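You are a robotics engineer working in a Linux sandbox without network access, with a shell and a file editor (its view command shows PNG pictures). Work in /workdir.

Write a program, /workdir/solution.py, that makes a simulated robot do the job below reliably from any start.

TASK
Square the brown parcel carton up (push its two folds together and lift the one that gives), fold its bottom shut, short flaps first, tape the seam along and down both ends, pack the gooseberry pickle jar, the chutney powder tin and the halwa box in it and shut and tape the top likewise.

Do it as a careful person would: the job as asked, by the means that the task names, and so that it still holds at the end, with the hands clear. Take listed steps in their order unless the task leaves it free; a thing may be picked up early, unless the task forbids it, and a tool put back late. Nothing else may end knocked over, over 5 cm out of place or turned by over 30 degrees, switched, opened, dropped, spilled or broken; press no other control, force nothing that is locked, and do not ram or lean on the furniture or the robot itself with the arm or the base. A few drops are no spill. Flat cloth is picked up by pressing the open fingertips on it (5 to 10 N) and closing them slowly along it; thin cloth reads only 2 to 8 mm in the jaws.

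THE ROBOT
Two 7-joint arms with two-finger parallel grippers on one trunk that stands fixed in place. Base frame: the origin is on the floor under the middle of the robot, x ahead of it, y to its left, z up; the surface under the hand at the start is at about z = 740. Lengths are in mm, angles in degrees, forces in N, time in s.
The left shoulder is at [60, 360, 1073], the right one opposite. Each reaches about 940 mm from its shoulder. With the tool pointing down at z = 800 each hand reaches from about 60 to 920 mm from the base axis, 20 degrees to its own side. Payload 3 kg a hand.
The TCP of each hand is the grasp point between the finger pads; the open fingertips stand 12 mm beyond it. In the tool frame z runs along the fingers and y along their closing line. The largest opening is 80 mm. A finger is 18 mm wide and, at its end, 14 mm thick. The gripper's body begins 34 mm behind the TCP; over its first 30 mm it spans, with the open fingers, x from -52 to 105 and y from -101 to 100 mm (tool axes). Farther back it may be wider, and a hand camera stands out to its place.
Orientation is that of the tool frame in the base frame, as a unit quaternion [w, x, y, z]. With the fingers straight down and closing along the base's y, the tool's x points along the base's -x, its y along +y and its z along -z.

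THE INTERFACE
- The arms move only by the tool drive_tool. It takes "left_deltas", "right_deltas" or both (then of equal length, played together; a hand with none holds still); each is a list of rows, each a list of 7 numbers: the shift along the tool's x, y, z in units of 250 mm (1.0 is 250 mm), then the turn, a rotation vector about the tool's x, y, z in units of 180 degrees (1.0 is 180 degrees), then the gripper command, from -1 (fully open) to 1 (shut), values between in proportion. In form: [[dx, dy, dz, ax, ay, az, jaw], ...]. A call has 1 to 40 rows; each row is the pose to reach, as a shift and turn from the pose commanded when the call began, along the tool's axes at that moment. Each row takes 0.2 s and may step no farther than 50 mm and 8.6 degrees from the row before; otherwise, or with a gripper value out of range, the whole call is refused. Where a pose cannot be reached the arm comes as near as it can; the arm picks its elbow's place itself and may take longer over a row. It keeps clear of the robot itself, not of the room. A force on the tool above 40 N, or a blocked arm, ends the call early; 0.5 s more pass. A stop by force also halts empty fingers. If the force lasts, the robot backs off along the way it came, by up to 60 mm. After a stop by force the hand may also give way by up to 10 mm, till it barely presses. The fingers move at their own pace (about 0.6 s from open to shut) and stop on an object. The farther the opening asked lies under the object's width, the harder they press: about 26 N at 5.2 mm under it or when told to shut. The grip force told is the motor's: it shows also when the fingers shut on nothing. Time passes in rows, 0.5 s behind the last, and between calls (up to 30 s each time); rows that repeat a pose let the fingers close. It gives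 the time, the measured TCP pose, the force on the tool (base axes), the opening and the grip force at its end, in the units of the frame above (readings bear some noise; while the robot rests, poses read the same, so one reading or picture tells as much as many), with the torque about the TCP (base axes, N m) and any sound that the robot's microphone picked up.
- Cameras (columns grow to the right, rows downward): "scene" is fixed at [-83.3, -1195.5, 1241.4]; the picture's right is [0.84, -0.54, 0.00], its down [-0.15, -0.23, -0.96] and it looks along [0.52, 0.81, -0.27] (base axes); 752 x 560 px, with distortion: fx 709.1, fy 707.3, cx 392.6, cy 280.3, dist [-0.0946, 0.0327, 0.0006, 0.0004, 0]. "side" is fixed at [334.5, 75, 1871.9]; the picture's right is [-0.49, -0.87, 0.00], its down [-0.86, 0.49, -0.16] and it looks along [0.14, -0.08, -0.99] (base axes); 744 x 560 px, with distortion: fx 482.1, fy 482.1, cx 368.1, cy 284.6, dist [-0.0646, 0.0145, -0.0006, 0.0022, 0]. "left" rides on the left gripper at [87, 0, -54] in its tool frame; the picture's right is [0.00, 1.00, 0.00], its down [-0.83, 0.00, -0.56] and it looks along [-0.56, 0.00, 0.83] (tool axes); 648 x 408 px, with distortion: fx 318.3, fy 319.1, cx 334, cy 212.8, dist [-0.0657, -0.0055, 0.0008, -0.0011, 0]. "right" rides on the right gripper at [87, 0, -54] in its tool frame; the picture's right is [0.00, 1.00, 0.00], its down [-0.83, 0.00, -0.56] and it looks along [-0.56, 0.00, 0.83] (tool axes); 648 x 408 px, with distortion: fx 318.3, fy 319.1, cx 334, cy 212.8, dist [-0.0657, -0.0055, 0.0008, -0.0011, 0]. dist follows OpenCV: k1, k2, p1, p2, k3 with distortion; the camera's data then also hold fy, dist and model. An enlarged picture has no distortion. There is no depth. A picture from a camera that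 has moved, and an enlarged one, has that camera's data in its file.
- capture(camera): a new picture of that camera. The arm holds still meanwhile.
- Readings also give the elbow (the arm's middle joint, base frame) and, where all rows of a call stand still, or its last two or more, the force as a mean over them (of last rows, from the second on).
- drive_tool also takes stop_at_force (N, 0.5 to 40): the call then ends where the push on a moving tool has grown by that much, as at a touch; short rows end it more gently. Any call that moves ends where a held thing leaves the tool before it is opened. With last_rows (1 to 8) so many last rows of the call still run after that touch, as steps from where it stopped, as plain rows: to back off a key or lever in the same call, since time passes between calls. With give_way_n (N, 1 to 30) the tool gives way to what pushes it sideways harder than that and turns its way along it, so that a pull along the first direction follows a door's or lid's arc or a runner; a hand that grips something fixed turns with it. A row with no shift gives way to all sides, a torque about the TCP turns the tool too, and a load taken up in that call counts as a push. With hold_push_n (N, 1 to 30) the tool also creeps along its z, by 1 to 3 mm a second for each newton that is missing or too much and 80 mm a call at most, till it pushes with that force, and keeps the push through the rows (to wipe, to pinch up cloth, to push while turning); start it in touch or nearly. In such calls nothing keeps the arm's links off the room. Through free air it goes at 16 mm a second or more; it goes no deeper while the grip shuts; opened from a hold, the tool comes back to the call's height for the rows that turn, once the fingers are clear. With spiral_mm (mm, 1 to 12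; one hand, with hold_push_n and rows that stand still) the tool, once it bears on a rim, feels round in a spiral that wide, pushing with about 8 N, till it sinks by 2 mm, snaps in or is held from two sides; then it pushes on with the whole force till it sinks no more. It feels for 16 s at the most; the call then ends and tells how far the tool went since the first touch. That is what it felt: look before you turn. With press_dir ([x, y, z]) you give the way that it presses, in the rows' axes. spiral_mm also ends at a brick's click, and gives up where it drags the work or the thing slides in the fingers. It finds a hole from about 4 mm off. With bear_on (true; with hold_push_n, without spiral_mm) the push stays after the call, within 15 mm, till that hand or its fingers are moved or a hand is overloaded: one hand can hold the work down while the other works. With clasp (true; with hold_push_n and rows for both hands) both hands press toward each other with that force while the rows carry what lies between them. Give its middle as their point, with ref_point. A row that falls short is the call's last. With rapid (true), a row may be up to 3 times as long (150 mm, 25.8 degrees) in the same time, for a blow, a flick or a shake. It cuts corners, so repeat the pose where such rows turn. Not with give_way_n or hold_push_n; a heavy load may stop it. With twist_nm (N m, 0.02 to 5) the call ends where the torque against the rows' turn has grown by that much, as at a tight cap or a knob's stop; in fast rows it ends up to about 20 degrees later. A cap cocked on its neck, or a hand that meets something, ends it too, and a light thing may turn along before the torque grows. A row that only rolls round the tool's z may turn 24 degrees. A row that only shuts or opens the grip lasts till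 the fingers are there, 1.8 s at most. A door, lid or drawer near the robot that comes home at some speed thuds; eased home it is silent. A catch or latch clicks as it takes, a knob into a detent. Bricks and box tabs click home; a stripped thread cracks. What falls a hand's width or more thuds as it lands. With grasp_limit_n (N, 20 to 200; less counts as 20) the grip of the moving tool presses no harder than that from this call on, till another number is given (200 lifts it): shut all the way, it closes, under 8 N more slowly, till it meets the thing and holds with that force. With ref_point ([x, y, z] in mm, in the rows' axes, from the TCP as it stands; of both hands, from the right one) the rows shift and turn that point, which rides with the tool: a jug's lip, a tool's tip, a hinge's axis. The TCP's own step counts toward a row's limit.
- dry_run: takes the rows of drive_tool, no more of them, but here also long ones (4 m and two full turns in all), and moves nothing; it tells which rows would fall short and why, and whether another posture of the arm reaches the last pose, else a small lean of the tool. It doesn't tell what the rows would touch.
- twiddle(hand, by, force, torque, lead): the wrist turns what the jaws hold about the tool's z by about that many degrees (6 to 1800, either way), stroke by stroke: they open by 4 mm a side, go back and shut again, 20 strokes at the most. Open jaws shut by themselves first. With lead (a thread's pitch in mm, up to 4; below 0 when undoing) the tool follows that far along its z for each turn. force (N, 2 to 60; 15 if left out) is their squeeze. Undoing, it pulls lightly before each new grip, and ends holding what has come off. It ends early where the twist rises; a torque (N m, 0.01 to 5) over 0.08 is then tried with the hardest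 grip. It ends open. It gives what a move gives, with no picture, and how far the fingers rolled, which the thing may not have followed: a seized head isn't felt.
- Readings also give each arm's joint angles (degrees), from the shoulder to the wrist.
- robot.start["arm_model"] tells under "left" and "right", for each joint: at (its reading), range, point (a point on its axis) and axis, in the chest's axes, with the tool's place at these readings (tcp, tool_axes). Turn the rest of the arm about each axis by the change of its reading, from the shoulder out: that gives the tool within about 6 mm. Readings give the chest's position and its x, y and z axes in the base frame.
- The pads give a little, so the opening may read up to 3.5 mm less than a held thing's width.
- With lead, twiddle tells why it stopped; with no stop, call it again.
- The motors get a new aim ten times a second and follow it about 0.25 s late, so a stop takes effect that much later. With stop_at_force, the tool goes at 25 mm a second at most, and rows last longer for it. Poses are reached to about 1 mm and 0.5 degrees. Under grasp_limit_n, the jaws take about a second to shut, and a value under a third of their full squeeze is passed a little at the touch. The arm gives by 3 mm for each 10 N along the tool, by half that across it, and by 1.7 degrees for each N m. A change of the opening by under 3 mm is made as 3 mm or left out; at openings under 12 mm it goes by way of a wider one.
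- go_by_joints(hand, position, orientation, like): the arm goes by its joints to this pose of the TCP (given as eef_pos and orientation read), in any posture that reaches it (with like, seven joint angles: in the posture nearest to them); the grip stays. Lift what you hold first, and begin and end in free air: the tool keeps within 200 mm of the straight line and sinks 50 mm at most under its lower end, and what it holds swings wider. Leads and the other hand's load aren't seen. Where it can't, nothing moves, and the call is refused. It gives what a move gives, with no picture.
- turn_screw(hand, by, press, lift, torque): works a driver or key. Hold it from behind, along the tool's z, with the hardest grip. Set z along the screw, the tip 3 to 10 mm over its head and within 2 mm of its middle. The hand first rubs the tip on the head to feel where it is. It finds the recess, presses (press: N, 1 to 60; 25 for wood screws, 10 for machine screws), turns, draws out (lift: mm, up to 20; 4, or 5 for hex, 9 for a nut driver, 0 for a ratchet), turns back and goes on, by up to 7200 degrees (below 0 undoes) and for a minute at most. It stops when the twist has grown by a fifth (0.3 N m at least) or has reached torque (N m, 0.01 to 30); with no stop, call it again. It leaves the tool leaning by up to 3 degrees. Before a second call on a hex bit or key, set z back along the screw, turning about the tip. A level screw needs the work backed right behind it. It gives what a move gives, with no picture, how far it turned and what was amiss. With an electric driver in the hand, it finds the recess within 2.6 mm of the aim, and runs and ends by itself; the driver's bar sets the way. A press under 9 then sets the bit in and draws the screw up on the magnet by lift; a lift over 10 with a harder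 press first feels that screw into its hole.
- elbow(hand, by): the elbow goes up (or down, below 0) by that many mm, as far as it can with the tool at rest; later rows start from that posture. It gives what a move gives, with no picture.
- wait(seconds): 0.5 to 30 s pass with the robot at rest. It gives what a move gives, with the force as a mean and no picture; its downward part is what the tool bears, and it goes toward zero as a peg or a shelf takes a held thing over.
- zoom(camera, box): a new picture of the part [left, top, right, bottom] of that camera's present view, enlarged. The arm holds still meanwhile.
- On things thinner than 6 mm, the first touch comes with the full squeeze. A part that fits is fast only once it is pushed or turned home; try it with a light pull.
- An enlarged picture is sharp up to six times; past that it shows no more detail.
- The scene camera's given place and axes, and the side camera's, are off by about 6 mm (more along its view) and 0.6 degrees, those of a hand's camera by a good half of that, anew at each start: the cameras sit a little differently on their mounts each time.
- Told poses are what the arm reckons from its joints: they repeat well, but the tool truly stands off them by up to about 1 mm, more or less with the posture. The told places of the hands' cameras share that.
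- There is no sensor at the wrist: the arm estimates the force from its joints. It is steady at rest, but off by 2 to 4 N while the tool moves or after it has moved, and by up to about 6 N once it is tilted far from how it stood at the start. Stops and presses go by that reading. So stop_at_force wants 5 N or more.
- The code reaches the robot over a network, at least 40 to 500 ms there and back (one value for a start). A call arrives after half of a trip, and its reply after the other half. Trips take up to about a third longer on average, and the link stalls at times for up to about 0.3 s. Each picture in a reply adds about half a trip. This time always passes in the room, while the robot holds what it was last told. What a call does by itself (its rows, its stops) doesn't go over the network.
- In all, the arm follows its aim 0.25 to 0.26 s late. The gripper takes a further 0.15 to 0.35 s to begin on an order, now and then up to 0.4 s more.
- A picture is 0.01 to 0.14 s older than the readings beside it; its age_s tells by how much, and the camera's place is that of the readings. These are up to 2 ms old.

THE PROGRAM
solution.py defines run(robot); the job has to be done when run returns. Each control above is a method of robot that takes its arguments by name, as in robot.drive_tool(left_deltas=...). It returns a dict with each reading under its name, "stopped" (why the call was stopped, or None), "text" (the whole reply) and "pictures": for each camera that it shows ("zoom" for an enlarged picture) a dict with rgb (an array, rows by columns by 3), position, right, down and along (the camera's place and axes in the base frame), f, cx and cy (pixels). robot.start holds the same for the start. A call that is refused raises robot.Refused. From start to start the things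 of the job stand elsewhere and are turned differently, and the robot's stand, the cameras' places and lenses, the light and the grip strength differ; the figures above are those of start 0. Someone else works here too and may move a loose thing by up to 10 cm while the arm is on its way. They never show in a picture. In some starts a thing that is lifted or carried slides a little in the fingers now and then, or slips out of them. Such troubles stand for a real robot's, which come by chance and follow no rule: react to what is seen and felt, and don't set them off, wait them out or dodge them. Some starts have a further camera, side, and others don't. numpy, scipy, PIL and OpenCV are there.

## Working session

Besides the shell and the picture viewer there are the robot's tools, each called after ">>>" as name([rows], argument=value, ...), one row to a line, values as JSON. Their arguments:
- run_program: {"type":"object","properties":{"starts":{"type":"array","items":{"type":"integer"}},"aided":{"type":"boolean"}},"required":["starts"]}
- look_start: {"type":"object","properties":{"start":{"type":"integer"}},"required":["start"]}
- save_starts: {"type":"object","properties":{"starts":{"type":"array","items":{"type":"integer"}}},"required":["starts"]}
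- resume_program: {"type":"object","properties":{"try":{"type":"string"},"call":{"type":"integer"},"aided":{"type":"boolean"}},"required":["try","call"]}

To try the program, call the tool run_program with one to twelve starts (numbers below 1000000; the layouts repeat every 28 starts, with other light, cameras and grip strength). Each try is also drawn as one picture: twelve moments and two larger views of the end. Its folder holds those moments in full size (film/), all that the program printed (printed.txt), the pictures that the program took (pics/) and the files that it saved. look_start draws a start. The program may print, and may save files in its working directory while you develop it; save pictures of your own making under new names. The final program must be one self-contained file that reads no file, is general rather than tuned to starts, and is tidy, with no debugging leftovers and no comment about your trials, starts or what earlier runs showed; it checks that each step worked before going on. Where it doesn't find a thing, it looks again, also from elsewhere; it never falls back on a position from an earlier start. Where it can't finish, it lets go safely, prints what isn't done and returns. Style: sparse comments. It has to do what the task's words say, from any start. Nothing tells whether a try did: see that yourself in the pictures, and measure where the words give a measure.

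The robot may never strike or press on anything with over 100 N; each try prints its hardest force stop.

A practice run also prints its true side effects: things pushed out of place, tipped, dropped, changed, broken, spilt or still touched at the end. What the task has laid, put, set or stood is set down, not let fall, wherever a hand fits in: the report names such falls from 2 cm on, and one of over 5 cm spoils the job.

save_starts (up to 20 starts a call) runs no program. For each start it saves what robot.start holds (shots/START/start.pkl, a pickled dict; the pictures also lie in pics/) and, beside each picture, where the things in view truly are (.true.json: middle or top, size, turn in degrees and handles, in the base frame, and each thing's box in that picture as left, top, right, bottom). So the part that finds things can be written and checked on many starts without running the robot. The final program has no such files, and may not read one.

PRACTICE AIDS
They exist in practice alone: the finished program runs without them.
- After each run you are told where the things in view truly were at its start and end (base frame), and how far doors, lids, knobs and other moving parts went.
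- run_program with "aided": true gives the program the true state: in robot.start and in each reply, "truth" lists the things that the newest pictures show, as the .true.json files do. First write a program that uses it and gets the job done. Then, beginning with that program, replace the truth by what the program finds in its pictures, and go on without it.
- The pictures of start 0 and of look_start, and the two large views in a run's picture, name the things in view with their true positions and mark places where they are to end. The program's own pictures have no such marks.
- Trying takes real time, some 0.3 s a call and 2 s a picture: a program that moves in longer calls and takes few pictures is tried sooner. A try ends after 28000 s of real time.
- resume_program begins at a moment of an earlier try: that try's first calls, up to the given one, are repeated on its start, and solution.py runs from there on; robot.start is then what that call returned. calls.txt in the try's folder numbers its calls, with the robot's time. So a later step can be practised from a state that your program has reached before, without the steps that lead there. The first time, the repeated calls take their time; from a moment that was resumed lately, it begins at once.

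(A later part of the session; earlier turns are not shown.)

>>> run_program(starts=[101,102,103,104,106,107,111], aided=true)

```text
start 101: the program ran to its end; ended at 612 s after 284 calls; force stops 0; side effects: none; picture: runs/107_start101/film.png
truly, at the start (base frame, mm): brown parcel carton middle [557.0, -128.0, 742.0], turned -88.0 degrees; gooseberry pickle jar middle [719.0, 83.0, 782.0], turned 75.0 degrees; brown parcel carton inside top [513.0, -129.0, 813.0], turned -88.0 degrees; chutney powder tin middle [633.0, 107.0, 783.0], turned 75.0 degrees; halwa box middle [546.0, 130.0, 778.0], turned 75.0 degrees; brown parcel carton back wall middle [563.0, -267.0, 751.0], turned to 178.0 degrees (shut 90.0, open 0.0); brown parcel carton back bottom flap middle [477.0, -271.0, 751.0], turned to 0.0 degrees (shut 90.0, open 0.0); brown parcel carton right wall middle [564.0, -298.0, 744.0], turned to 2.0 degrees (shut 90.0, open 0.0); brown parcel carton right bottom flap middle [482.0, -301.0, 744.0], turned to -0.0 degrees (shut 90.0, open 0.0); brown parcel carton back top flap middle [649.0, -264.0, 751.0], turned to 0.0 degrees (shut 90.0, open 0.0); brown parcel carton right top flap middle [647.0, -294.0, 744.0], turned to -0.0 degrees (shut 90.0, open 0.0); brown parcel carton front bottom flap middle [471.0, -131.0, 742.0], turned to 0.0 degrees (shut 90.0, open 0.0); brown parcel carton left wall middle [556.0, -98.0, 748.0], turned to 2.0 degrees (shut 90.0, open 0.0); brown parcel carton left bottom flap middle [474.0, -101.0, 748.0], turned to 0.0 degrees (shut 90.0, open 0.0); brown parcel carton front top flap middle [644.0, -124.0, 742.0], turned to 0.0 degrees (shut 90.0, open 0.0); brown parcel carton left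 top flap middle [639.0, -94.0, 748.0], turned to 0.0 degrees (shut 90.0, open 0.0)
truly, at the end (base frame, mm): brown parcel carton middle [572.0, -200.0, 792.0], turned -124.0 degrees; gooseberry pickle jar middle [467.0, -206.0, 781.0], turned 71.0 degrees; brown parcel carton inside top [513.0, -159.0, 748.0], turned -124.0 degrees; chutney powder tin middle [552.0, -112.0, 782.0], turned -114.0 degrees; halwa box middle [510.0, -160.0, 777.0], turned 118.0 degrees; brown parcel carton right top flap middle [472.0, -216.0, 840.0], turned to 88.3 degrees (shut 90.0, open 0.0); brown parcel carton front top flap middle [551.0, -185.0, 868.0], turned to 45.6 degrees (shut 90.0, open 0.0); brown parcel carton back top flap middle [467.0, -136.0, 872.0], turned to 35.7 degrees (shut 90.0, open 0.0); brown parcel carton right wall middle [453.0, -246.0, 792.0], turned to 87.2 degrees (shut 90.0, open 0.0)
truly, parts that move: brown parcel carton back wall turns from 90 (shut) to 0 (open) degrees: 178 at the start, 85.3 to 178 on the way, 92.8 at the end; brown parcel carton back bottom flap turns from 90 (shut) to 0 (open) degrees: 0 at the start, -4.9 to 90.1 on the way, 90 at the end; brown parcel carton right wall turns from 90 (shut) to 0 (open) degrees: 2 at the start, 2 to 94.7 on the way, 87.2 at the end; brown parcel carton right bottom flap turns from 90 (shut) to 0 (open) degrees: -0 at the start, -0 to 103.8 on the way, 89.7 at the end; brown parcel carton back top flap turns from 90 (shut) to 0 (open) degrees: 0 at the start, -73 to 85.6 on the way, 35.7 at the end; brown parcel carton right top flap turns from 90 (shut) to 0 (open) degrees: -0 at the start, -0 to 89.7 on the way, 88.3 at the end; brown parcel carton front bottom flap turns from 90 (shut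) to 0 (open) degrees: 0 at the start, -2.2 to 90 on the way, 90 at the end; brown parcel carton left wall turns from 90 (shut) to 0 (open) degrees: 2 at the start, 2 to 94.7 on the way, 87.2 at the end

start 102: the program ran to its end; ended at 636 s after 275 calls; force stops 0; side effects: none; picture: runs/107_start102/film.png
truly, at the start (base frame, mm): brown parcel carton middle [540.0, -110.0, 742.0], turned -90.0 degrees; gooseberry pickle jar middle [552.0, 243.0, 782.0], turned -125.0 degrees; brown parcel carton inside top [495.0, -110.0, 813.0], turned -90.0 degrees; chutney powder tin middle [626.0, 192.0, 783.0], turned -125.0 degrees; halwa box middle [700.0, 141.0, 778.0], turned -125.0 degrees; brown parcel carton back wall middle [540.0, -250.0, 751.0], turned to 178.0 degrees (shut 90.0, open 0.0); brown parcel carton back bottom flap middle [454.0, -250.0, 751.0], turned to 0.0 degrees (shut 90.0, open 0.0); brown parcel carton right wall middle [540.0, -280.0, 744.0], turned to 2.0 degrees (shut 90.0, open 0.0); brown parcel carton back top flap middle [626.0, -250.0, 751.0], turned to 0.0 degrees (shut 90.0, open 0.0); brown parcel carton right bottom flap middle [458.0, -280.0, 744.0], turned to -0.0 degrees (shut 90.0, open 0.0); brown parcel carton left wall middle [540.0, -80.0, 748.0], turned to 2.0 degrees (shut 90.0, open 0.0); brown parcel carton right top flap middle [622.0, -280.0, 744.0], turned to -0.0 degrees (shut 90.0, open 0.0); brown parcel carton front bottom flap middle [454.0, -110.0, 742.0], turned to 0.0 degrees (shut 90.0, open 0.0); brown parcel carton left bottom flap middle [458.0, -80.0, 748.0], turned to 0.0 degrees (shut 90.0, open 0.0); brown parcel carton front top flap middle [626.0, -110.0, 742.0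], turned to 0.0 degrees (shut 90.0, open 0.0); brown parcel carton left top flap middle [622.0, -80.0, 748.0], turned to 0.0 degrees (shut 90.0, open 0.0)
truly, at the end (base frame, mm): brown parcel carton middle [550.0, -157.0, 792.0], turned -125.0 degrees; gooseberry pickle jar middle [440.0, -159.0, 781.0], turned -131.0 degrees; brown parcel carton inside top [491.0, -115.0, 748.0], turned -125.0 degrees; chutney powder tin middle [533.0, -75.0, 782.0], turned -130.0 degrees; halwa box middle [488.0, -117.0, 777.0], turned -64.0 degrees; brown parcel carton right top flap middle [450.0, -171.0, 839.0], turned to 90.0 degrees (shut 90.0, open 0.0); brown parcel carton left top flap middle [529.0, -65.0, 839.0], turned to 90.0 degrees (shut 90.0, open 0.0); brown parcel carton right wall middle [430.0, -201.0, 792.0], turned to 87.2 degrees (shut 90.0, open 0.0); brown parcel carton left wall middle [548.0, -35.0, 792.0], turned to 87.2 degrees (shut 90.0, open 0.0); brown parcel carton back top flap middle [458.0, -100.0, 843.0], turned to 90.3 degrees (shut 90.0, open 0.0); brown parcel carton front top flap middle [520.0, -136.0, 843.0], turned to 90.3 degrees (shut 90.0, open 0.0); food board middle [626.0, 192.0, 744.0], turned -125.0 degrees; brown parcel carton left bottom flap middle [529.0, -65.0, 745.0], turned to 89.7 degrees (shut 90.0, open 0.0); brown parcel carton back wall middle [429.0, -79.0, 792.0], turned to 92.8 degrees (shut 90.0, open 0.0); brown parcel carton back bottom flap middle [458.0, -100.0, 742.0], turned to 90.0 degrees (shut 90.0, open 0.0); brown parcel carton front bottom flap middle [520.0, -136.0, 742.0], turned to 90.0 degrees (shut 90.0, open 0.0)
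truly, parts that move: brown parcel carton back wall turns from 90 (shut) to 0 (open) degrees: 178 at the start, 85.3 to 178 on the way, 92.8 at the end; brown parcel carton back bottom flap turns from 90 (shut) to 0 (open) degrees: 0 at the start, -4.5 to 90.3 on the way, 90 at the end; brown parcel carton right wall turns from 90 (shut) to 0 (open) degrees: 2 at the start, 2 to 94.7 on the way, 87.2 at the end; brown parcel carton back top flap turns from 90 (shut) to 0 (open) degrees: 0 at the start, -78.3 to 90.3 on the way, 90.3 at the end; brown parcel carton right bottom flap turns from 90 (shut) to 0 (open) degrees: -0 at the start, -0 to 105.3 on the way, 89.7 at the end; brown parcel carton left wall turns from 90 (shut) to 0 (open) degrees: 2 at the start, 2 to 94.7 on the way, 87.2 at the end; brown parcel carton right top flap turns from 90 (shut) to 0 (open) degrees: -0 at the start, -0 to 105.3 on the way, 90 at the end; brown parcel carton front bottom flap turns from 90 (shut) to 0 (open) degrees: 0 at the start, -1.5 to 90.3 on the way, 90 at the end
solution.py:1871: RuntimeWarning: Mean of empty slice.
  R=Rotation.align_vectors(Q-Q.mean(0),P-P.mean(0))[0].as_matrix()
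  ret = ret.dtype.type(ret / rcount)

start 103: the program ran to its end; ended at 697 s after 277 calls; force stops 0; side effects: none; picture: runs/107_start103/film.png
truly, at the start (base frame, mm): brown parcel carton middle [697.0, -32.0, 742.0], turned -101.0 degrees; gooseberry pickle jar middle [813.0, 200.0, 782.0], turned 13.0 degrees; brown parcel carton inside top [653.0, -23.0, 813.0], turned -101.0 degrees; chutney powder tin middle [793.0, 288.0, 783.0], turned 13.0 degrees; halwa box middle [773.0, 376.0, 778.0], turned 13.0 degrees; brown parcel carton back bottom flap middle [586.0, -153.0, 751.0], turned to 0.0 degrees (shut 90.0, open 0.0); brown parcel carton right bottom flap middle [584.0, -183.0, 744.0], turned to -0.0 degrees (shut 90.0, open 0.0); brown parcel carton back wall middle [670.0, -169.0, 751.0], turned to 178.0 degrees (shut 90.0, open 0.0); brown parcel carton right wall middle [665.0, -199.0, 744.0], turned to 2.0 degrees (shut 90.0, open 0.0); brown parcel carton front bottom flap middle [612.0, -15.0, 742.0], turned to 0.0 degrees (shut 90.0, open 0.0); brown parcel carton left bottom flap middle [622.0, 14.0, 748.0], turned to 0.0 degrees (shut 90.0, open 0.0); brown parcel carton back top flap middle [755.0, -186.0, 751.0], turned to 0.0 degrees (shut 90.0, open 0.0); brown parcel carton right top flap middle [746.0, -214.0, 744.0], turned to -0.0 degrees (shut 90.0, open 0.0); brown parcel carton left wall middle [703.0, -2.0, 748.0], turned to 2.0 degrees (shut 90.0, open 0.0); blue tape gun middle [720.0, -380.0, 769.0], turned 10.0 degrees
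truly, at the end (base frame, mm): brown parcel carton middle [638.0, -165.0, 792.0], turned -131.0 degrees; gooseberry pickle jar middle [530.0, -160.0, 781.0], turned -18.0 degrees; brown parcel carton inside top [583.0, -118.0, 748.0], turned -131.0 degrees; chutney powder tin middle [627.0, -78.0, 782.0], turned 103.0 degrees; halwa box middle [581.0, -120.0, 777.0], turned -69.0 degrees; brown parcel carton right top flap middle [537.0, -169.0, 839.0], turned to 90.0 degrees (shut 90.0, open 0.0); brown parcel carton left top flap middle [626.0, -71.0, 839.0], turned to 90.0 degrees (shut 90.0, open 0.0); brown parcel carton right wall middle [514.0, -197.0, 792.0], turned to 87.2 degrees (shut 90.0, open 0.0); brown parcel carton left wall middle [648.0, -43.0, 792.0], turned to 87.2 degrees (shut 90.0, open 0.0); brown parcel carton back top flap middle [552.0, -99.0, 843.0], turned to 90.3 degrees (shut 90.0, open 0.0); brown parcel carton front top flap middle [611.0, -141.0, 843.0], turned to 90.3 degrees (shut 90.0, open 0.0); brown parcel carton left bottom flap middle [626.0, -71.0, 745.0], turned to 89.7 degrees (shut 90.0, open 0.0); brown parcel carton back wall middle [525.0, -76.0, 792.0], turned to 92.8 degrees (shut 90.0, open 0.0); brown parcel carton back bottom flap middle [552.0, -99.0, 742.0], turned to 90.0 degrees (shut 90.0, open 0.0); brown parcel carton front bottom flap middle [611.0, -141.0, 742.0], turned to 90.0 degrees (shut 90.0, open 0.0); food board middle [793.0, 288.0, 744.0], turned 13.0 degrees
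truly, parts that move: brown parcel carton back bottom flap turns from 90 (shut) to 0 (open) degrees: 0 at the start, -1.8 to 90.1 on the way, 90 at the end; brown parcel carton right bottom flap turns from 90 (shut) to 0 (open) degrees: -0 at the start, -0 to 103.8 on the way, 89.7 at the end; brown parcel carton back wall turns from 90 (shut) to 0 (open) degrees: 178 at the start, 84.7 to 178 on the way, 92.8 at the end; brown parcel carton right wall turns from 90 (shut) to 0 (open) degrees: 2 at the start, 2 to 95.3 on the way, 87.2 at the end; brown parcel carton front bottom flap turns from 90 (shut) to 0 (open) degrees: 0 at the start, -1.5 to 90 on the way, 90 at the end; brown parcel carton left bottom flap turns from 90 (shut) to 0 (open) degrees: 0 at the start, 0 to 100.9 on the way, 89.7 at the end; brown parcel carton back top flap turns from 90 (shut) to 0 (open) degrees: 0 at the start, -74.6 to 90.3 on the way, 90.3 at the end; brown parcel carton right top flap turns from 90 (shut) to 0 (open) degrees: -0 at the start, -0 to 90 on the way, 90 at the end

start 104: the program ran to its end; ended at 773 s after 280 calls; force stops 0; side effects: none; picture: runs/107_start104/film.png
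truly, at the start (base frame, mm): brown parcel carton middle [648.0, -151.0, 742.0], turned -61.0 degrees; gooseberry pickle jar middle [745.0, 182.0, 782.0], turned 76.0 degrees; brown parcel carton inside top [609.0, -173.0, 813.0], turned -61.0 degrees; chutney powder tin middle [658.0, 204.0, 783.0], turned 76.0 degrees; halwa box middle [570.0, 225.0, 778.0], turned 76.0 degrees; food board middle [658.0, 204.0, 744.0], turned 76.0 degrees; brown parcel carton left bottom flap middle [561.0, -165.0, 748.0], turned to 0.0 degrees (shut 90.0, open 0.0); brown parcel carton front bottom flap middle [572.0, -193.0, 742.0], turned to 0.0 degrees (shut 90.0, open 0.0); brown parcel carton back bottom flap middle [641.0, -315.0, 751.0], turned to 0.0 degrees (shut 90.0, open 0.0); brown parcel carton right bottom flap middle [659.0, -339.0, 744.0], turned to -0.0 degrees (shut 90.0, open 0.0); brown parcel carton left wall middle [633.0, -125.0, 748.0], turned to 2.0 degrees (shut 90.0, open 0.0); brown parcel carton back wall middle [716.0, -273.0, 751.0], turned to 178.0 degrees (shut 90.0, open 0.0); brown parcel carton left top flap middle [705.0, -84.0, 748.0], turned to 0.0 degrees (shut 90.0, open 0.0); blue tape gun middle [666.0, -485.0, 769.0], turned 27.0 degrees; brown parcel carton front top flap middle [723.0, -109.0, 742.0], turned to 0.0 degrees (shut 90.0, open 0.0); brown parcel carton back top flap middle [792.0, -230.0, 751.0], turned to 0.0 degrees (shut 90.0, open 0.0)
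truly, at the end (base frame, mm): brown parcel carton middle [634.0, -157.0, 792.0], turned -134.0 degrees; gooseberry pickle jar middle [526.0, -142.0, 781.0], turned 83.0 degrees; brown parcel carton inside top [583.0, -107.0, 748.0], turned -134.0 degrees; chutney powder tin middle [631.0, -71.0, 782.0], turned 62.0 degrees; halwa box middle [582.0, -108.0, 777.0], turned 107.0 degrees; brown parcel carton right top flap middle [533.0, -157.0, 839.0], turned to 90.0 degrees (shut 90.0, open 0.0); brown parcel carton left top flap middle [627.0, -63.0, 839.0], turned to 90.0 degrees (shut 90.0, open 0.0); brown parcel carton right wall middle [510.0, -183.0, 792.0], turned to 87.2 degrees (shut 90.0, open 0.0); brown parcel carton left wall middle [651.0, -36.0, 792.0], turned to 87.2 degrees (shut 90.0, open 0.0); brown parcel carton back top flap middle [552.0, -87.0, 843.0], turned to 90.3 degrees (shut 90.0, open 0.0); brown parcel carton front top flap middle [609.0, -132.0, 843.0], turned to 90.3 degrees (shut 90.0, open 0.0); brown parcel carton left bottom flap middle [627.0, -63.0, 745.0], turned to 89.7 degrees (shut 90.0, open 0.0); brown parcel carton back wall middle [526.0, -62.0, 792.0], turned to 92.8 degrees (shut 90.0, open 0.0); food board middle [658.0, 204.0, 744.0], turned 76.0 degrees; brown parcel carton back bottom flap middle [552.0, -87.0, 742.0], turned to 90.0 degrees (shut 90.0, open 0.0); brown parcel carton front bottom flap middle [609.0, -132.0, 742.0], turned to 90.0 degrees (shut 90.0, open 0.0)
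truly, parts that move: brown parcel carton left bottom flap turns from 90 (shut) to 0 (open) degrees: 0 at the start, 0 to 105.2 on the way, 89.7 at the end; brown parcel carton front bottom flap turns from 90 (shut) to 0 (open) degrees: 0 at the start, -2.2 to 90.3 on the way, 90 at the end; brown parcel carton back bottom flap turns from 90 (shut) to 0 (open) degrees: 0 at the start, -2.9 to 90.3 on the way, 90 at the end; brown parcel carton right bottom flap turns from 90 (shut) to 0 (open) degrees: -0 at the start, -0 to 105.1 on the way, 89.7 at the end; brown parcel carton left wall turns from 90 (shut) to 0 (open) degrees: 2 at the start, 2 to 94.6 on the way, 87.2 at the end; brown parcel carton back wall turns from 90 (shut) to 0 (open) degrees: 178 at the start, 85.4 to 178 on the way, 92.8 at the end; brown parcel carton left top flap turns from 90 (shut) to 0 (open) degrees: 0 at the start, -0.2 to 106.7 on the way, 90 at the end; brown parcel carton front top flap turns from 90 (shut) to 0 (open) degrees: 0 at the start, -72.4 to 90.4 on the way, 90.3 at the end

start 106: the program ran to its end; ended at 385 s after 213 calls; force stops 0; side effects: none; picture: runs/107_start106/film.png
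truly, at the start (base frame, mm): brown parcel carton middle [504.0, -125.0, 742.0], turned -77.0 degrees; gooseberry pickle jar middle [537.0, 245.0, 782.0], turned -168.0 degrees; brown parcel carton inside top [460.0, -135.0, 813.0], turned -77.0 degrees; chutney powder tin middle [556.0, 157.0, 783.0], turned -168.0 degrees; halwa box middle [575.0, 69.0, 778.0], turned -168.0 degrees; brown parcel carton back top flap middle [620.0, -242.0, 751.0], turned to 0.0 degrees (shut 90.0, open 0.0); brown parcel carton back wall middle [535.0, -262.0, 751.0], turned to 178.0 degrees (shut 90.0, open 0.0); food board middle [556.0, 157.0, 744.0], turned -168.0 degrees; brown parcel carton right wall middle [542.0, -291.0, 744.0], turned to 2.0 degrees (shut 90.0, open 0.0); blue tape gun middle [550.0, -429.0, 769.0], turned 11.0 degrees; brown parcel carton back bottom flap middle [451.0, -281.0, 751.0], turned to 0.0 degrees (shut 90.0, open 0.0); brown parcel carton right bottom flap middle [462.0, -309.0, 744.0], turned to -0.0 degrees (shut 90.0, open 0.0); brown parcel carton front top flap middle [588.0, -106.0, 742.0], turned to 0.0 degrees (shut 90.0, open 0.0); brown parcel carton left top flap middle [577.0, -77.0, 748.0], turned to 0.0 degrees (shut 90.0, open 0.0); brown parcel carton left wall middle [497.0, -96.0, 748.0], turned to 2.0 degrees (shut 90.0, open 0.0); brown parcel carton front bottom flap middle [420.0, -145.0, 742.0], turned to 0.0 degrees (shut 90.0, open 0.0)
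truly, at the end (base frame, mm): brown parcel carton middle [422.0, -247.0, 742.0], turned -97.0 degrees; gooseberry pickle jar middle [537.0, 245.0, 782.0], turned -168.0 degrees; brown parcel carton inside top [377.0, -242.0, 813.0], turned -97.0 degrees; chutney powder tin middle [556.0, 157.0, 783.0], turned -168.0 degrees; halwa box middle [575.0, 69.0, 778.0], turned -168.0 degrees; brown parcel carton back top flap middle [500.0, -320.0, 871.0], turned to 0.0 degrees (shut 90.0, open 0.0); brown parcel carton back wall middle [414.0, -309.0, 871.0], turned to 116.7 degrees (shut 90.0, open 0.0); brown parcel carton back bottom flap middle [328.0, -299.0, 871.0], turned to 0.0 degrees (shut 90.0, open 0.0); brown parcel carton right top flap middle [487.0, -389.0, 805.0], turned to -0.0 degrees (shut 90.0, open 0.0); brown parcel carton right wall middle [405.0, -379.0, 805.0], turned to 63.3 degrees (shut 90.0, open 0.0); brown parcel carton right bottom flap middle [323.0, -369.0, 805.0], turned to -0.0 degrees (shut 90.0, open 0.0); brown parcel carton left top flap middle [512.0, -188.0, 807.0], turned to 0.0 degrees (shut 90.0, open 0.0); brown parcel carton left wall middle [430.0, -177.0, 807.0], turned to 63.3 degrees (shut 90.0, open 0.0)
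truly, parts that move: brown parcel carton back top flap turns from 90 (shut) to 0 (open) degrees: 0 at the start, 0 to 0 on the way, 0 at the end; brown parcel carton back wall turns from 90 (shut) to 0 (open) degrees: 178 at the start, 84.6 to 178 on the way, 116.7 at the end; brown parcel carton right wall turns from 90 (shut) to 0 (open) degrees: 2 at the start, 2 to 95.4 on the way, 63.3 at the end; brown parcel carton back bottom flap turns from 90 (shut) to 0 (open) degrees: 0 at the start, 0 to 0 on the way, 0 at the end; brown parcel carton right bottom flap turns from 90 (shut) to 0 (open) degrees: -0 at the start, -0 to -0 on the way, -0 at the end; brown parcel carton front top flap turns from 90 (shut) to 0 (open) degrees: 0 at the start, 0 to 0.1 on the way, 0.1 at the end; brown parcel carton left top flap turns from 90 (shut) to 0 (open) degrees: 0 at the start, 0 to 0 on the way, 0 at the end; brown parcel carton left wall turns from 90 (shut) to 0 (open) degrees: 2 at the start, 2 to 95.4 on the way, 63.3 at the end

start 107: the program ran to its end; ended at 735 s after 284 calls; force stops 0; side effects: none; picture: runs/107_start107/film.png
truly, at the start (base frame, mm): brown parcel carton middle [540.0, -160.0, 742.0], turned -90.0 degrees; gooseberry pickle jar middle [466.0, 227.0, 782.0], turned -157.0 degrees; brown parcel carton inside top [495.0, -160.0, 813.0], turned -90.0 degrees; chutney powder tin middle [502.0, 144.0, 783.0], turned -157.0 degrees; halwa box middle [538.0, 61.0, 778.0], turned -157.0 degrees; brown parcel carton back bottom flap middle [454.0, -300.0, 751.0], turned to 0.0 degrees (shut 90.0, open 0.0); brown parcel carton back wall middle [540.0, -300.0, 751.0], turned to 178.0 degrees (shut 90.0,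 open 0.0); food board middle [502.0, 144.0, 744.0], turned -157.0 degrees; brown parcel carton right bottom flap middle [458.0, -330.0, 744.0], turned to -0.0 degrees (shut 90.0, open 0.0); brown parcel carton right wall middle [540.0, -330.0, 744.0], turned to 2.0 degrees (shut 90.0, open 0.0); brown parcel carton front bottom flap middle [454.0, -160.0, 742.0], turned to 0.0 degrees (shut 90.0, open 0.0); brown parcel carton back top flap middle [626.0, -300.0, 751.0], turned to 0.0 degrees (shut 90.0, open 0.0); brown parcel carton left bottom flap middle [458.0, -130.0, 748.0], turned to 0.0 degrees (shut 90.0, open 0.0); brown parcel carton left wall middle [540.0, -130.0, 748.0], turned to 2.0 degrees (shut 90.0, open 0.0); brown parcel carton right top flap middle [622.0, -330.0, 744.0], turned to -0.0 degrees (shut 90.0, open 0.0); brown parcel carton front top flap middle [626.0, -160.0, 742.0], turned to 0.0 degrees (shut 90.0, open 0.0)
truly, at the end (base frame, mm): brown parcel carton middle [594.0, -200.0, 792.0], turned -129.0 degrees; brown parcel carton inside top [538.0, -155.0, 748.0], turned -129.0 degrees; halwa box middle [537.0, -152.0, 777.0], turned -69.0 degrees; brown parcel carton left top flap middle [579.0, -107.0, 839.0], turned to 90.0 degrees (shut 90.0, open 0.0); brown parcel carton right top flap middle [493.0, -208.0, 839.0], turned to 90.0 degrees (shut 90.0, open 0.0); brown parcel carton left wall middle [600.0, -79.0, 792.0], turned to 87.2 degrees (shut 90.0, open 0.0); brown parcel carton right wall middle [472.0, -237.0, 792.0], turned to 87.2 degrees (shut 90.0, open 0.0); brown parcel carton front top flap middle [566.0, -178.0, 843.0], turned to 90.3 degrees (shut 90.0, open 0.0); brown parcel carton back top flap middle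 [506.0, -138.0, 843.0], turned to 90.2 degrees (shut 90.0, open 0.0); brown parcel carton left bottom flap middle [579.0, -107.0, 745.0], turned to 89.7 degrees (shut 90.0, open 0.0); brown parcel carton back wall middle [478.0, -115.0, 792.0], turned to 92.8 degrees (shut 90.0, open 0.0); yellow school t-shirt middle [879.0, -80.0, 775.0], its own corners (two of the hem, then the upper outer ends) [[798.0, -75.0, 742.0], [874.0, -57.0, 741.0], [895.0, -178.0, 741.0], [818.0, -7.0, 743.0]], the middle of its top edge [971.0, -133.0, 742.0], 17% lying open; brown parcel carton front bottom flap middle [566.0, -178.0, 742.0], turned to 90.0 degrees (shut 90.0, open 0.0); food board middle [502.0, 144.0, 744.0], turned -157.0 degrees; brown parcel carton back bottom flap middle [506.0, -138.0, 742.0], turned to 90.0 degrees (shut 90.0, open 0.0); blue tape gun middle [558.0, -528.0, 769.0], turned 24.0 degrees
truly, parts that move: brown parcel carton back bottom flap turns from 90 (shut) to 0 (open) degrees: 0 at the start, -6.1 to 90.3 on the way, 90 at the end; brown parcel carton back wall turns from 90 (shut) to 0 (open) degrees: 178 at the start, 85.4 to 178 on the way, 92.8 at the end; brown parcel carton right bottom flap turns from 90 (shut) to 0 (open) degrees: -0 at the start, -0 to 104.8 on the way, 89.7 at the end; brown parcel carton right wall turns from 90 (shut) to 0 (open) degrees: 2 at the start, 2 to 94.6 on the way, 87.2 at the end; brown parcel carton front bottom flap turns from 90 (shut) to 0 (open) degrees: 0 at the start, -2 to 90.3 on the way, 90 at the end; brown parcel carton back top flap turns from 90 (shut) to 0 (open) degrees: 0 at the start, -75.3 to 90.2 on the way, 90.2 at the end; brown parcel carton left bottom flap turns from 90 (shut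) to 0 (open) degrees: 0 at the start, 0 to 105.5 on the way, 89.7 at the end; brown parcel carton left wall turns from 90 (shut) to 0 (open) degrees: 2 at the start, 2 to 94.6 on the way, 87.2 at the end
solution.py:1871: RuntimeWarning: Mean of empty slice.
  R=Rotation.align_vectors(Q-Q.mean(0),P-P.mean(0))[0].as_matrix()
  ret = ret.dtype.type(ret / rcount)

start 111: the program ran to its end; ended at 676 s after 287 calls; force stops 0; side effects: none; picture: runs/107_start111/film.png
truly, at the start (base frame, mm): brown parcel carton middle [491.0, 3.0, 742.0], turned -88.0 degrees; gooseberry pickle jar middle [694.0, 268.0, 782.0], turned 104.0 degrees; brown parcel carton inside top [446.0, 1.0, 813.0], turned -88.0 degrees; chutney powder tin middle [607.0, 246.0, 783.0], turned 104.0 degrees; halwa box middle [520.0, 224.0, 778.0], turned 104.0 degrees; brown parcel carton back top flap middle [582.0, -134.0, 751.0], turned to 0.0 degrees (shut 90.0, open 0.0); food board middle [607.0, 246.0, 744.0], turned 104.0 degrees; brown parcel carton right top flap middle [579.0, -164.0, 744.0], turned to -0.0 degrees (shut 90.0, open 0.0); brown parcel carton back wall middle [496.0, -137.0, 751.0], turned to 178.0 degrees (shut 90.0, open 0.0); brown parcel carton right wall middle [497.0, -167.0, 744.0], turned to 2.0 degrees (shut 90.0, open 0.0); brown parcel carton front top flap middle [577.0, 6.0, 742.0], turned to 0.0 degrees (shut 90.0, open 0.0); brown parcel carton left top flap middle [572.0, 36.0, 748.0], turned to 0.0 degrees (shut 90.0, open 0.0); brown parcel carton left wall middle [490.0, 33.0, 748.0], turned to 2.0 degrees (shut 90.0, open 0.0); brown parcel carton back bottom flap middle [410.0, -140.0, 751.0], turned to 0.0 degrees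 (shut 90.0, open 0.0); brown parcel carton right bottom flap middle [415.0, -170.0, 744.0], turned to -0.0 degrees (shut 90.0, open 0.0); yellow school t-shirt middle [879.0, 20.0, 775.0], its own corners (two of the hem, then the upper outer ends) [[798.0, 25.0, 742.0], [874.0, 43.0, 741.0], [895.0, -78.0, 741.0], [818.0, 93.0, 743.0]], the middle of its top edge [971.0, -33.0, 742.0], 17% lying open
truly, at the end (base frame, mm): brown parcel carton middle [589.0, -128.0, 792.0], turned -129.0 degrees; gooseberry pickle jar middle [489.0, -124.0, 781.0], turned 116.0 degrees; brown parcel carton inside top [534.0, -83.0, 748.0], turned -129.0 degrees; chutney powder tin middle [582.0, -43.0, 782.0], turned -125.0 degrees; halwa box middle [532.0, -86.0, 777.0], turned 113.0 degrees; brown parcel carton right top flap middle [489.0, -136.0, 839.0], turned to 89.7 degrees (shut 90.0, open 0.0); brown parcel carton left top flap middle [575.0, -35.0, 839.0], turned to 89.7 degrees (shut 90.0, open 0.0); brown parcel carton right wall middle [467.0, -164.0, 792.0], turned to 87.2 degrees (shut 90.0, open 0.0); brown parcel carton left wall middle [596.0, -6.0, 792.0], turned to 87.2 degrees (shut 90.0, open 0.0); brown parcel carton back top flap middle [502.0, -65.0, 843.0], turned to 90.1 degrees (shut 90.0, open 0.0); brown parcel carton front top flap middle [562.0, -106.0, 843.0], turned to 90.1 degrees (shut 90.0, open 0.0); brown parcel carton left bottom flap middle [575.0, -35.0, 745.0], turned to 89.7 degrees (shut 90.0, open 0.0); brown parcel carton back wall middle [474.0, -43.0, 792.0], turned to 92.8 degrees (shut 90.0, open 0.0); food board middle [607.0, 246.0, 744.0], turned 104.0 degrees; yellow school t-shirt middle [879.0, 20.0, 775.0], its own corners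 (two of the hem, then the upper outer ends) [[798.0, 25.0, 742.0], [874.0, 43.0, 741.0], [895.0, -78.0, 741.0], [818.0, 93.0, 743.0]], the middle of its top edge [971.0, -33.0, 742.0], 17% lying open; brown parcel carton back bottom flap middle [502.0, -65.0, 742.0], turned to 90.0 degrees (shut 90.0, open 0.0)
truly, parts that move: brown parcel carton back top flap turns from 90 (shut) to 0 (open) degrees: 0 at the start, -74.2 to 90.1 on the way, 90.1 at the end; brown parcel carton right top flap turns from 90 (shut) to 0 (open) degrees: -0 at the start, -0 to 89.7 on the way, 89.7 at the end; brown parcel carton back wall turns from 90 (shut) to 0 (open) degrees: 178 at the start, 85.3 to 178 on the way, 92.8 at the end; brown parcel carton right wall turns from 90 (shut) to 0 (open) degrees: 2 at the start, 2 to 94.7 on the way, 87.2 at the end; brown parcel carton front top flap turns from 90 (shut) to 0 (open) degrees: 0 at the start, -73.5 to 90.1 on the way, 90.1 at the end; brown parcel carton left top flap turns from 90 (shut) to 0 (open) degrees: 0 at the start, 0 to 89.7 on the way, 89.7 at the end; brown parcel carton left wall turns from 90 (shut) to 0 (open) degrees: 2 at the start, 2 to 94.7 on the way, 87.2 at the end; brown parcel carton back bottom flap turns from 90 (shut) to 0 (open) degrees: 0 at the start, -1.9 to 90 on the way, 90 at the end
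solution.py:1871: RuntimeWarning: Mean of empty slice.
  R=Rotation.align_vectors(Q-Q.mean(0),P-P.mean(0))[0].as_matrix()
  ret = ret.dtype.type(ret / rcount)
```

```bash
cd /workdir && python3 dev/sm.py 107
```

```text
## 107_start101  0#0 1#17 2#26 3#36 4#53 5#65 6#74 7#123 8#132 9#144 10#153 11#171 12#189 13#208 14#218 15#228 end#284 t612 real751
 0: work (520.0,-150.0,234.4)
 3: #44 th70 ly s1/-1 l2/0 q1.00 from(15.3,0.3,0.1) err(-0.1,-1.2,-0.3)
 6: #87 MOVED blue tape  by[-280.  362.  384.] to[ 332. -194. 1153.] [989.0, 1317.0] | hold [ 17.5 180.7  -0.7] 204 280 | #111 t284 drive 11 L[0.8 1.9 0.2] 53 R[-1.1 1.1 1.5] 0 heard: thud row 4 (right hand): the held thing left the tool; the commanded | seam [0.8 0.7 0.9]
 10: #170 MOVED halwa box by[ -29. -275.   -1.] to[ 517. -145.  777.] [747.0, 807.0]
 11: #188 MOVED gooseberry by[-245. -273.   -1.] to[ 474. -190.  781.] [747.0, 815.0]
 12: #207 MOVED chutney po by[ -73. -204.   -1.] to[560. -97. 782.] [747.0, 817.0]
 14: #227 MOVED gooseberry by[ -6. -17.   0.] to[ 467. -206.  781.] [747.0, 815.0] | #227 MOVED chutney po by[ -8. -15.   0.] to[ 552. -112.  782.] [747.0, 817.0] | #227 MOVED halwa box by[ -7. -16.   0.] to[ 510. -160.  777.] [747.0, 807.0] | #228 th92 up s87/82 l36/47 q0.95 from(-18.1,-4.3,-0.9) err(0.8,-1.4,-0.0)
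 15: #232 MOVED blue tape  by[ 383. -611. -386.] to[ 715. -805.  767.] [721.0, 812.0] | #232 gun None None | #242 gun None None | #246 gun None None | #256 gun None None | #260 gun None None | #270 gun None None | #274 gun None None | #284 gun None None | lution.py", line 1963, in run | print(f'== {i} {name} #{px.n} t{px.t:.0f} real{time.time()-t0:.0f}'); job.perform(step,test) | ~~~~~~~~~~~^^^^^^^^^^^ | File "solution.py", line 1518, in perform | self.attempt(action) | ~~~~~~~~~~~~^^^^^^^^ | File "solution.py", line 1525, in attempt | action() | ~~~~~~^^ | File "solution.py", line 1738, in tape | self.take_gun() | ~~~~~~~~~~~~~^^ | File "solution.py", line 1674, in take_gun | self.find_gun() | ~~~~~~~~~~~~~^^ | File "solution.py", line 1670, in find_gun | raise Failed('the tape gun is not to be seen') | <run_path>.Failed: the tape gun is not to be seen
## 107_start102  0#0 1#17 2#26 3#36 4#53 5#65 6#74 7#124 8#133 9#142 10#151 11#169 12#187 13#205 14#215 15#225 end#275 t636 real843
 0: work (490.0,-120.0,233.5)
 6: #87 MOVED blue tape  by[-253.  301.  385.] to[ 317. -179. 1154.] [990.0, 1318.0] | hold [ 18.8 178.3  -1.3] 231 336 | seam [0.8 0.7 0.9]
 10: #168 MOVED halwa box by[-213. -257.   -1.] to[ 487. -116.  777.] [747.0, 807.0]
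 11: #176 goose ('(549.8,244.8,0.0)', (76)) ('(-0.2,-2.8,125.0)', 76.0) | #186 MOVED gooseberry by[-114. -400.   -1.] to[ 438. -157.  781.] [747.0, 815.0]
 12: #204 MOVED chutney po by[ -95. -266.   -1.] to[531. -74. 782.] [747.0, 817.0]
 15: #229 MOVED blue tape  by[ 250. -304. -385.] to[ 567. -483.  769.] [740.0, 798.0] | #238 MOVED blue tape  by[-250.  293.  316.] to[ 317. -190. 1085.] [920.0, 1249.0] | hold [ 18.7 178.8  -1. ] 224 314 | seam [0.8 0.7 0.6]
## 107_start103  0#0 1#17 2#37 3#47 4#56 5#66 6#77 7#125 8#134 9#143 10#152 11#170 12#189 13#207 14#217 15#227 end#277 t696 real908
 0: work (590.0,-110.0,226.0)
 5: dry l16:meet 38/0
 6: #89 MOVED blue tape  by[-362.  284.  385.] to[ 358.  -96. 1154.] [990.0, 1318.0] | hold [ 18.5 183.6  -1.2] 182 294 | seam [0.8 0.7 1. ]
 10: #169 MOVED halwa box by[-183. -484.   -1.] to[ 590. -108.  777.] [747.0, 807.0]
 11: #177 goose ('(809.8,201.2,-0.1)', (76)) ('(-2.9,1.9,-13.1)', 76.0) | #188 MOVED gooseberry by[-275. -345.   -1.] to[ 538. -145.  781.] [747.0, 815.0]
 12: #206 MOVED chutney po by[-155. -355.   -1.] to[638. -67. 782.] [747.0, 817.0]
 14: #226 MOVED gooseberry by[ -9. -16.   0.] to[ 529. -161.  781.] [747.0, 815.0] | #226 MOVED chutney po by[-13. -12.   0.] to[625. -79. 782.] [747.0, 817.0] | #226 MOVED halwa box by[-11. -13.   0.] to[ 579. -121.  777.] [747.0, 807.0] | #227 th93 up s86/35 l41/47 q0.95 from(-17.4,-0.8,-2.1) err(0.4,-2.5,0.2)
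 15: #231 MOVED blue tape  by[ 397. -287. -385.] to[ 755. -383.  769.] [740.0, 798.0] | #241 MOVED blue tape  by[-404.  250.  316.] to[ 351. -133. 1085.] [921.0, 1249.0] | hold [ 18.9 172.7  -2.3] 186 312 | seam [0.8 0.8 1. ]
## 107_start104  0#0 1#17 2#37 3#47 4#56 5#68 6#77 7#128 8#137 9#146 10#155 11#173 12#191 13#209 14#219 15#229 end#280 t772 real975
 0: work (580.0,-110.0,226.5)
 6: #89 MOVED blue tape  by[-309.  382.  379.] to[ 357. -103. 1148.] [984.0, 1313.0] | hold [ 18.1 187.2   0.6] 227 334 | seam [0.8 0.7 1. ]
 10: #172 MOVED halwa box by[  11. -332.   -1.] to[ 581. -107.  777.] [747.0, 807.0]
 11: #180 goose ('(740.8,183.6,0.2)', (76)) ('(0.5,4.4,-75.8)', 76.0) | #190 MOVED gooseberry by[-220. -323.   -1.] to[ 525. -141.  781.] [747.0, 815.0]
 12: #198 chutn ('(655.3,205.0,-0.1)', (78)) ('(0.3,2.9,-76.1)', 78.0) | #208 MOVED chutney po by[ -29. -273.   -1.] to[629. -69. 782.] [747.0, 817.0]
 15: #233 MOVED blue tape  by[ 278. -444. -379.] to[ 635. -547.  769.] [740.0, 798.0] | #242 MOVED blue tape  by[-283.  437.  315.] to[ 352. -110. 1084.] [920.0, 1248.0] | hold [ 18.7 181.4  -0.5] 225 336 | seam [0.8 0.7 0.7]
## 107_start106  0#0 1#17 2#48 3#58 end#213 t384 real424
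 0: work (540.0,-150.0,224.8)
 3: dry l9:meet 31/0 | dry l9:meet 31/0 | dry l9:meet 32/0 | dry l9:meet 30/0 | dry l9:meet 28/0 | dry l9:meet 32/0 | Interrupted: no posture suits the work | #80 th40 up s10/-2 l6/25 q0.09 from(-43.2,2.2,-22.3) err(-69.8,91.7,-15.8) | dry l9:meet 32/0 | dry l9:meet 31/0 | dry l9:meet 31/0 | dry l9:meet 32/0 | dry l9:meet 32/0 | dry l9:meet 31/0 | Interrupted: no posture suits the work | #102 th41 up s13/-1 l8/24 q0.08 from(-40.9,0.8,-21.1) err(-71.9,92.9,-17.0) | dry l9:meet 37/0 | dry l9:meet 34/0 | dry l9:meet 35/0 | dry l9:meet 37/0 | dry l9:meet 35/0 | dry l9:meet 34/0 | Interrupted: no posture suits the work | #125 th45 up s20/-10 l7/6 q0.12 from(-27.1,1.6,-22.6) err(-85.1,96.8,-15.5) | dry l9:meet 38/0 | dry l9:meet 41/0 | dry l9:meet 38/0 | dry l9:meet 38/0 | dry l9:meet 39/0 | dry l9:meet 38/0 | Interrupted: no posture suits the work | #147 th45 up s19/-9 l7/7 q0.10 from(-29.0,0.8,-22.7) err(-83.1,97.1,-15.4) | dry l9:meet 41/0 | dry l9:meet 39/0 | dry l9:meet 41/0 | dry l9:meet 39/0 | dry l9:meet 39/0 | dry l9:meet 41/0 | Interrupted: no posture suits the work | #169 th42 up s12/-1 l9/23 q0.08 from(-43.2,1.5,-20.2) err(-70.1,90.8,-17.9) | dry l9:meet 41/0 | dry l9:meet 43/0 | dry l9:meet 41/0 | dry l9:meet 42/0 | dry l9:meet 42/0 | dry l9:meet 41/0 | Interrupted: no posture suits the work | #191 th37 up s8/0 l5/24 q0.10 from(-46.4,2.4,-23.5) err(-66.5,91.5,-14.7) | dry l9:meet 44/0 | dry l9:meet 42/0 | dry l9:meet 43/0 | dry l9:meet 43/0 | dry l9:meet 44/0 | dry l9:meet 44/0 | Interrupted: no posture suits the work | #213 th42 up s14/-3 l8/23 q0.09 from(-37.7,2.9,-20.7) err(-75.7,91.5,-17.4) | Traceback (most recent call last): | File "solution.py", line 1963, in run | print(f'== {i} {name} #{px.n} t{px.t:.0f} real{time.time()-t0:.0f}');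 job.perform(step,test) | ~~~~~~~~~~~^^^^^^^^^^^ | File "solution.py", line 1521, in perform | raise Failed(f'it did not work in {TRIES} tries') | <run_path>.Failed: it did not work in 7 tries
## 107_start107  0#0 1#17 2#37 3#47 4#65 5#77 6#86 7#135 8#144 9#153 10#162 11#180 12#198 13#216 14#226 15#236 end#284 t734 real926
 0: work (540.0,-150.0,228.8)
 6: #90 gun (569.0,-533.2,9.5) (-1.5,-2.9,-0.5) | #98 MOVED blue tape  by[-235.  353.  384.] to[ 335. -177. 1153.] [989.0, 1317.0] | hold [ 18.1 180.2   1.8] 209 292 | seam [0.8 0.7 0.9]
 10: #179 MOVED halwa box by[   2. -208.   -1.] to[ 540. -147.  777.] [747.0, 807.0]
 11: #197 MOVED gooseberry by[  28. -420.   -1.] to[ 494. -193.  781.] [747.0, 815.0]
 12: #215 MOVED chutney po by[  89. -254.   -1.] to[ 591. -110.  782.] [747.0, 817.0]
 15: #240 MOVED blue tape  by[ 235. -355. -384.] to[ 570. -532.  769.] [740.0, 798.0] | #240 gun (570.3,-535.1,9.1) (-0.3,-3.1,-0.9) | #248 MOVED blue tape  by[-235.  333.  315.] to[ 335. -199. 1084.] [920.0, 1248.0] | hold [ 18.8 178.8   1.2] 212 288 | #272 t716 drive 11 L[-1.4 -0.8 -1.2] 53 R[-0.2 0.1 0.7] 0 heard: thud row 11 (right hand): the held thing left the tool; the comma | seam [0.8 0.7 0.7]
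## 107_start111  0#0 1#17 2#37 3#47 4#64 5#76 6#88 7#137 8#146 9#155 10#164 11#182 12#200 13#218 14#228 15#238 end#287 t676 real903
 0: work (540.0,-70.0,228.8)
 3: #55 th69 ly s0/-2 l2/2 q0.98 from(23.0,1.1,-0.1) err(-0.1,-0.0,-0.0)
 5: dry l16:meet 32/0
 6: #100 MOVED blue tape  by[-213.  356.  384.] to[ 341.  -83. 1153.] [989.0, 1317.0] | hold [ 19.3 179.   -0.2] 225 330 | seam [0.8 0.7 0.8]
 7: #146 th93 ly s0/1 l1/2 q0.98 from(-6.3,1.9,-1.4) err(3.7,-1.1,0.1)
 10: #181 MOVED halwa box by[  23. -294.   -1.] to[543. -70. 777.] [747.0, 807.0]
 11: #189 goose ('(690.7,267.6,0.1)', (76)) ('(0.4,3.3,-103.9)', 76.0) | #199 MOVED gooseberry by[-196. -376.   -1.] to[ 498. -108.  781.] [747.0, 816.0]
 12: #217 MOVED chutney po by[ -13. -275.   -1.] to[594. -29. 782.] [747.0, 817.0]
 14: #237 MOVED gooseberry by[-10. -15.   0.] to[ 488. -123.  781.] [747.0, 815.0] | #237 MOVED chutney po by[-11. -14.   0.] to[582. -43. 782.] [747.0, 817.0] | #237 MOVED halwa box by[-12. -15.   0.] to[531. -85. 777.] [747.0, 807.0] | #238 th92 up s85/82 l36/46 q0.97 from(-19.5,-0.9,-1.5) err(0.6,-0.5,0.3)
 15: #242 MOVED blue tape  by[ 213. -378. -384.] to[ 554. -461.  769.] [740.0, 798.0] | #250 MOVED blue tape  by[-222.  334.  316.] to[ 332. -127. 1085.] [921.0, 1249.0] | hold [ 18.8 178.2   0.4] 238 340 | seam [0.8 0.7 0.6]
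```

```bash
cd /workdir && grep -n "" runs/107_start101/log.txt | sed -n '/== 6/,/== 8/p' | cut -c1-260; sed -n 105,125p runs/107_start101/calls.txt | cut -c1-200; echo; sed -n '/== 15/,$p' runs/107_start107/log.txt | cut -c1-240 | tail -12; echo; sed -n '1,/== 3/p' runs/107_start106/log.txt | cut -c1-200 | grep -v "^item\|^gun"
```

```text
25:== 6 tape the bottom #74 t186 real219
26:gun 0.8744383578257384 0.9491525423728814
27:  #78 gun (609.7,-556.6,4.0) (-2.3,-0.4,-1.0)
28:   #81 t209 go_by left 0 L[ 1.   0.9 -0.4] 30 R[-1.8  0.5 -3.5] 22   q[-33.  -8.  64. 114.  23.  90. -72.]
29:   #82 t211 go_by left 0 L[ 1.7 -1.8 -0.5] 30 R[-1.7  0.4 -4.1] 22   q[-15. -30.  32. 116.  50.  94. -97.]
30:   #83 t215 go_by right 0 L[ 0.2 -0.2 -0.5] 30 R[ 1.9  1.3 -4.5] 22   q[-51. -13.  29. 125.  36. 136.  -3.]
31:   #87 MOVED blue tape  by[-280.  362.  384.] to[ 332. -194. 1153.] [989.0, 1317.0]
32:hold [ 17.5 180.7  -0.7] 204 280
33:   #92 t238 drive  3 L[-2.7 -3.8  9.4] 53 R[ 0.3  1.9 -4.6] 22 heard: rip 
34:   #94 t241 drive  3 L[-2.7 -1.9  9.9] 53 R[ 0.4  2.2 -3.9] 22 heard: rip 
35:   #98 t247 drive  8 L[-2.5 -2.7  9.1] 53 R[2.  3.2 3.7] 22 heard: rip 
36:   #100 t259 drive  40 L[ 1.1 -0.6  0.3] 53 R[0.5 3.4 6.8] 22 heard: rip, rip, rip, rip, rip 
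37:   #104 t269 drive  3 L[ 3.1  1.1 12.3] 53 R[-2.  -2.5 -2.8] 22 heard: rip 
38:   #105 t271 drive  6 L[ 4.   2.9 12.1] 53 R[-2.8 -4.4 -3.1] 22 heard: rip 
39:   #106 t273 drive  7 L[ 3.3  2.7 13.5] 53 R[-4.  -3.5 -2.5] 22 heard: rip 
40:   #107 t276 drive  15 L[ 1.9 -0.6 14.1] 53 R[ 2.4  2.3 -4.8] 22 heard: snap 
41:   #111 t284 drive  11 L[0.8 1.9 0.2] 53 R[-1.1  1.1  1.5] 0 heard: thud stopped in row 4 (right hand): the held thing left the tool; the commanded pose is now the
42:Interrupted: stopped in row 4 (right hand): the held thing left the tool; the commanded pose is now the measured one
43:  #118 fit (525.2,-143.2,234.1) th85 up s90/90 l88/86 q0.98 from(-0.8,-0.3,-1.0) err(-0.2,-1.2,0.2) true th87 up bb=90 fb=90 lb=90 rb=90
44:seam [0.8 0.7 0.9]
45:== 7 turn the carton over #123 t298 real397
46:  #132 fit (492.1,-200.9,264.3) th93 ly s0/-1 l0/1 q0.99 from(-2.7,3.7,-1.3) err(2.4,-2.2,-0.1) true th87 ly fb=90 ft=1 lb=90 lt=-0 rb=90 rt=0
47:== 8 stand the carton on its bottom #132 t333 real440
105 270.6 s drive_tool
106 272.6 s drive_tool
107 276.3 s drive_tool
108 278.6 s drive_tool
109 278.8 s dry_run
110 282.4 s drive_tool
111 283.9 s drive_tool
112 285.6 s drive_tool
113 286.4 s drive_tool
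114 286.6 s dry_run
115 292.1 s drive_tool
116 293.3 s wait
117 293.4 s capture
118 293.7 s capture
119 294.6 s dry_run
120 297.3 s drive_tool
121 298.5 s wait
122 298.7 s capture
123 298.9 s capture
124 299.3 s dry_run
125 307.7 s drive_tool

   #255 t668 drive  3 L[-3.   0.7 12.9] 55 R[-3.  2. -4.] 22 heard: rip 
   #259 t674 drive  9 L[-2.4 -0.3 12.3] 55 R[0.6 1.5 2.6] 22 heard: rip 
   #261 t687 drive  40 L[-0.3 -0.2 -0.1] 53 R[-0.2  2.3  8.4] 22 heard: rip, rip, rip, rip, rip 
   #265 t697 drive  3 L[-6.1  3.1 14.9] 53 R[-4.4 -3.2 -3.3] 22 heard: rip 
   #266 t699 drive  6 L[-3.1  2.7 14.3] 53 R[-2.8 -3.2 -2. ] 22 heard: rip 
   #267 t702 drive  7 L[-2.2  3.  14. ] 53 R[-4.  -4.7 -0.9] 22 heard: rip 
   #268 t706 drive  15 L[-3.5  3.2 15. ] 53 R[-1.9  1.5 -4.8] 22 heard: snap 
   #272 t716 drive  11 L[-1.4 -0.8 -1.2] 53 R[-0.2  0.1  0.7] 0 heard: thud stopped in row 11 (right hand): the held thing left the tool; the commanded pose is now th
Interrupted: stopped in row 11 (right hand): the held thing left the tool; the commanded pose is now the measured one
  #279 fit (536.8,-157.8,231.3) th91 up s90/90 l90/84 q0.96 from(0.6,-0.3,0.2) err(-0.6,0.7,0.4) true th87 up bt=90 ft=90 lt=90 rt=90
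seam [0.8 0.7 0.7]
== end #284 t734 real926

== 0 find the things #0 t0 real0
  #12 fit (504.4,-125.0,282.9) th2 ly s0/0 l0/0 q0.99 from(29.6,-1.0,-0.9)
  #12 gun (550.8,-429.2,9.7) None
  #12 halwa ('(574.2,68.2,12.1)', np.int64(68)) ('(0.9,0.6,-179.9)', 68.0)
  #12 goose ('(556.5,157.0,-15.7)', np.int64(76)) ('(-0.8,90.1,152.3)', 76.0)
  #12 chutn ('(535.6,238.4,-0.1)', np.int64(78)) ('(3.1,-83.9,167.9)', 78.0)
  #17 fit (504.5,-125.0,282.9) th3 ly s1/2 l2/1 q0.99 from(-0.1,-0.1,0.1)
  work (540.0,-150.0,224.8)
== 1 push the carton open #17 t24 real32
   #21 t41 drive  10 L[-1.1 -0.7  0. ] 80 R[ 0.  -0.2  3.5] 80  stopped in row 10 (right hand): the force on the tool changed by as much as was asked; the
  #28 fit (442.2,-110.6,262.6) th2 ly s1/2 l4/1 q0.99 from(-0.3,-2.2,-0.6)
   #32 t69 drive  10 L[ 0.1 -2.6  2.3] 80 R[-0.5  0.1  2.6] 80  stopped in row 10 (right hand): the force on the tool changed by as much as was asked; the
  #39 fit (440.8,-109.7,262.2) th2 ly s1/2 l5/1 q0.99 from(0.4,-0.7,-0.2)
  #48 fit (431.4,-170.4,262.6) th34 ly s0/2 l5/1 q0.94 from(-1.4,1.0,-0.4) err(0.6,0.8,-0.1) true th34 ly bb=0 bt=0 lb=0 rb=-0
== 2 square the carton #48 t118 real143
  #58 fit (422.8,-247.2,262.8) th63 ly s1/2 l5/1 q0.97 from(-2.3,-1.3,-0.3) err(0.0,1.0,-0.0) true th63 ly bb=0 bt=0 lb=0 rb=-0 rt=-0
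== 3 stand the carton on its top #58 t157 real188
```

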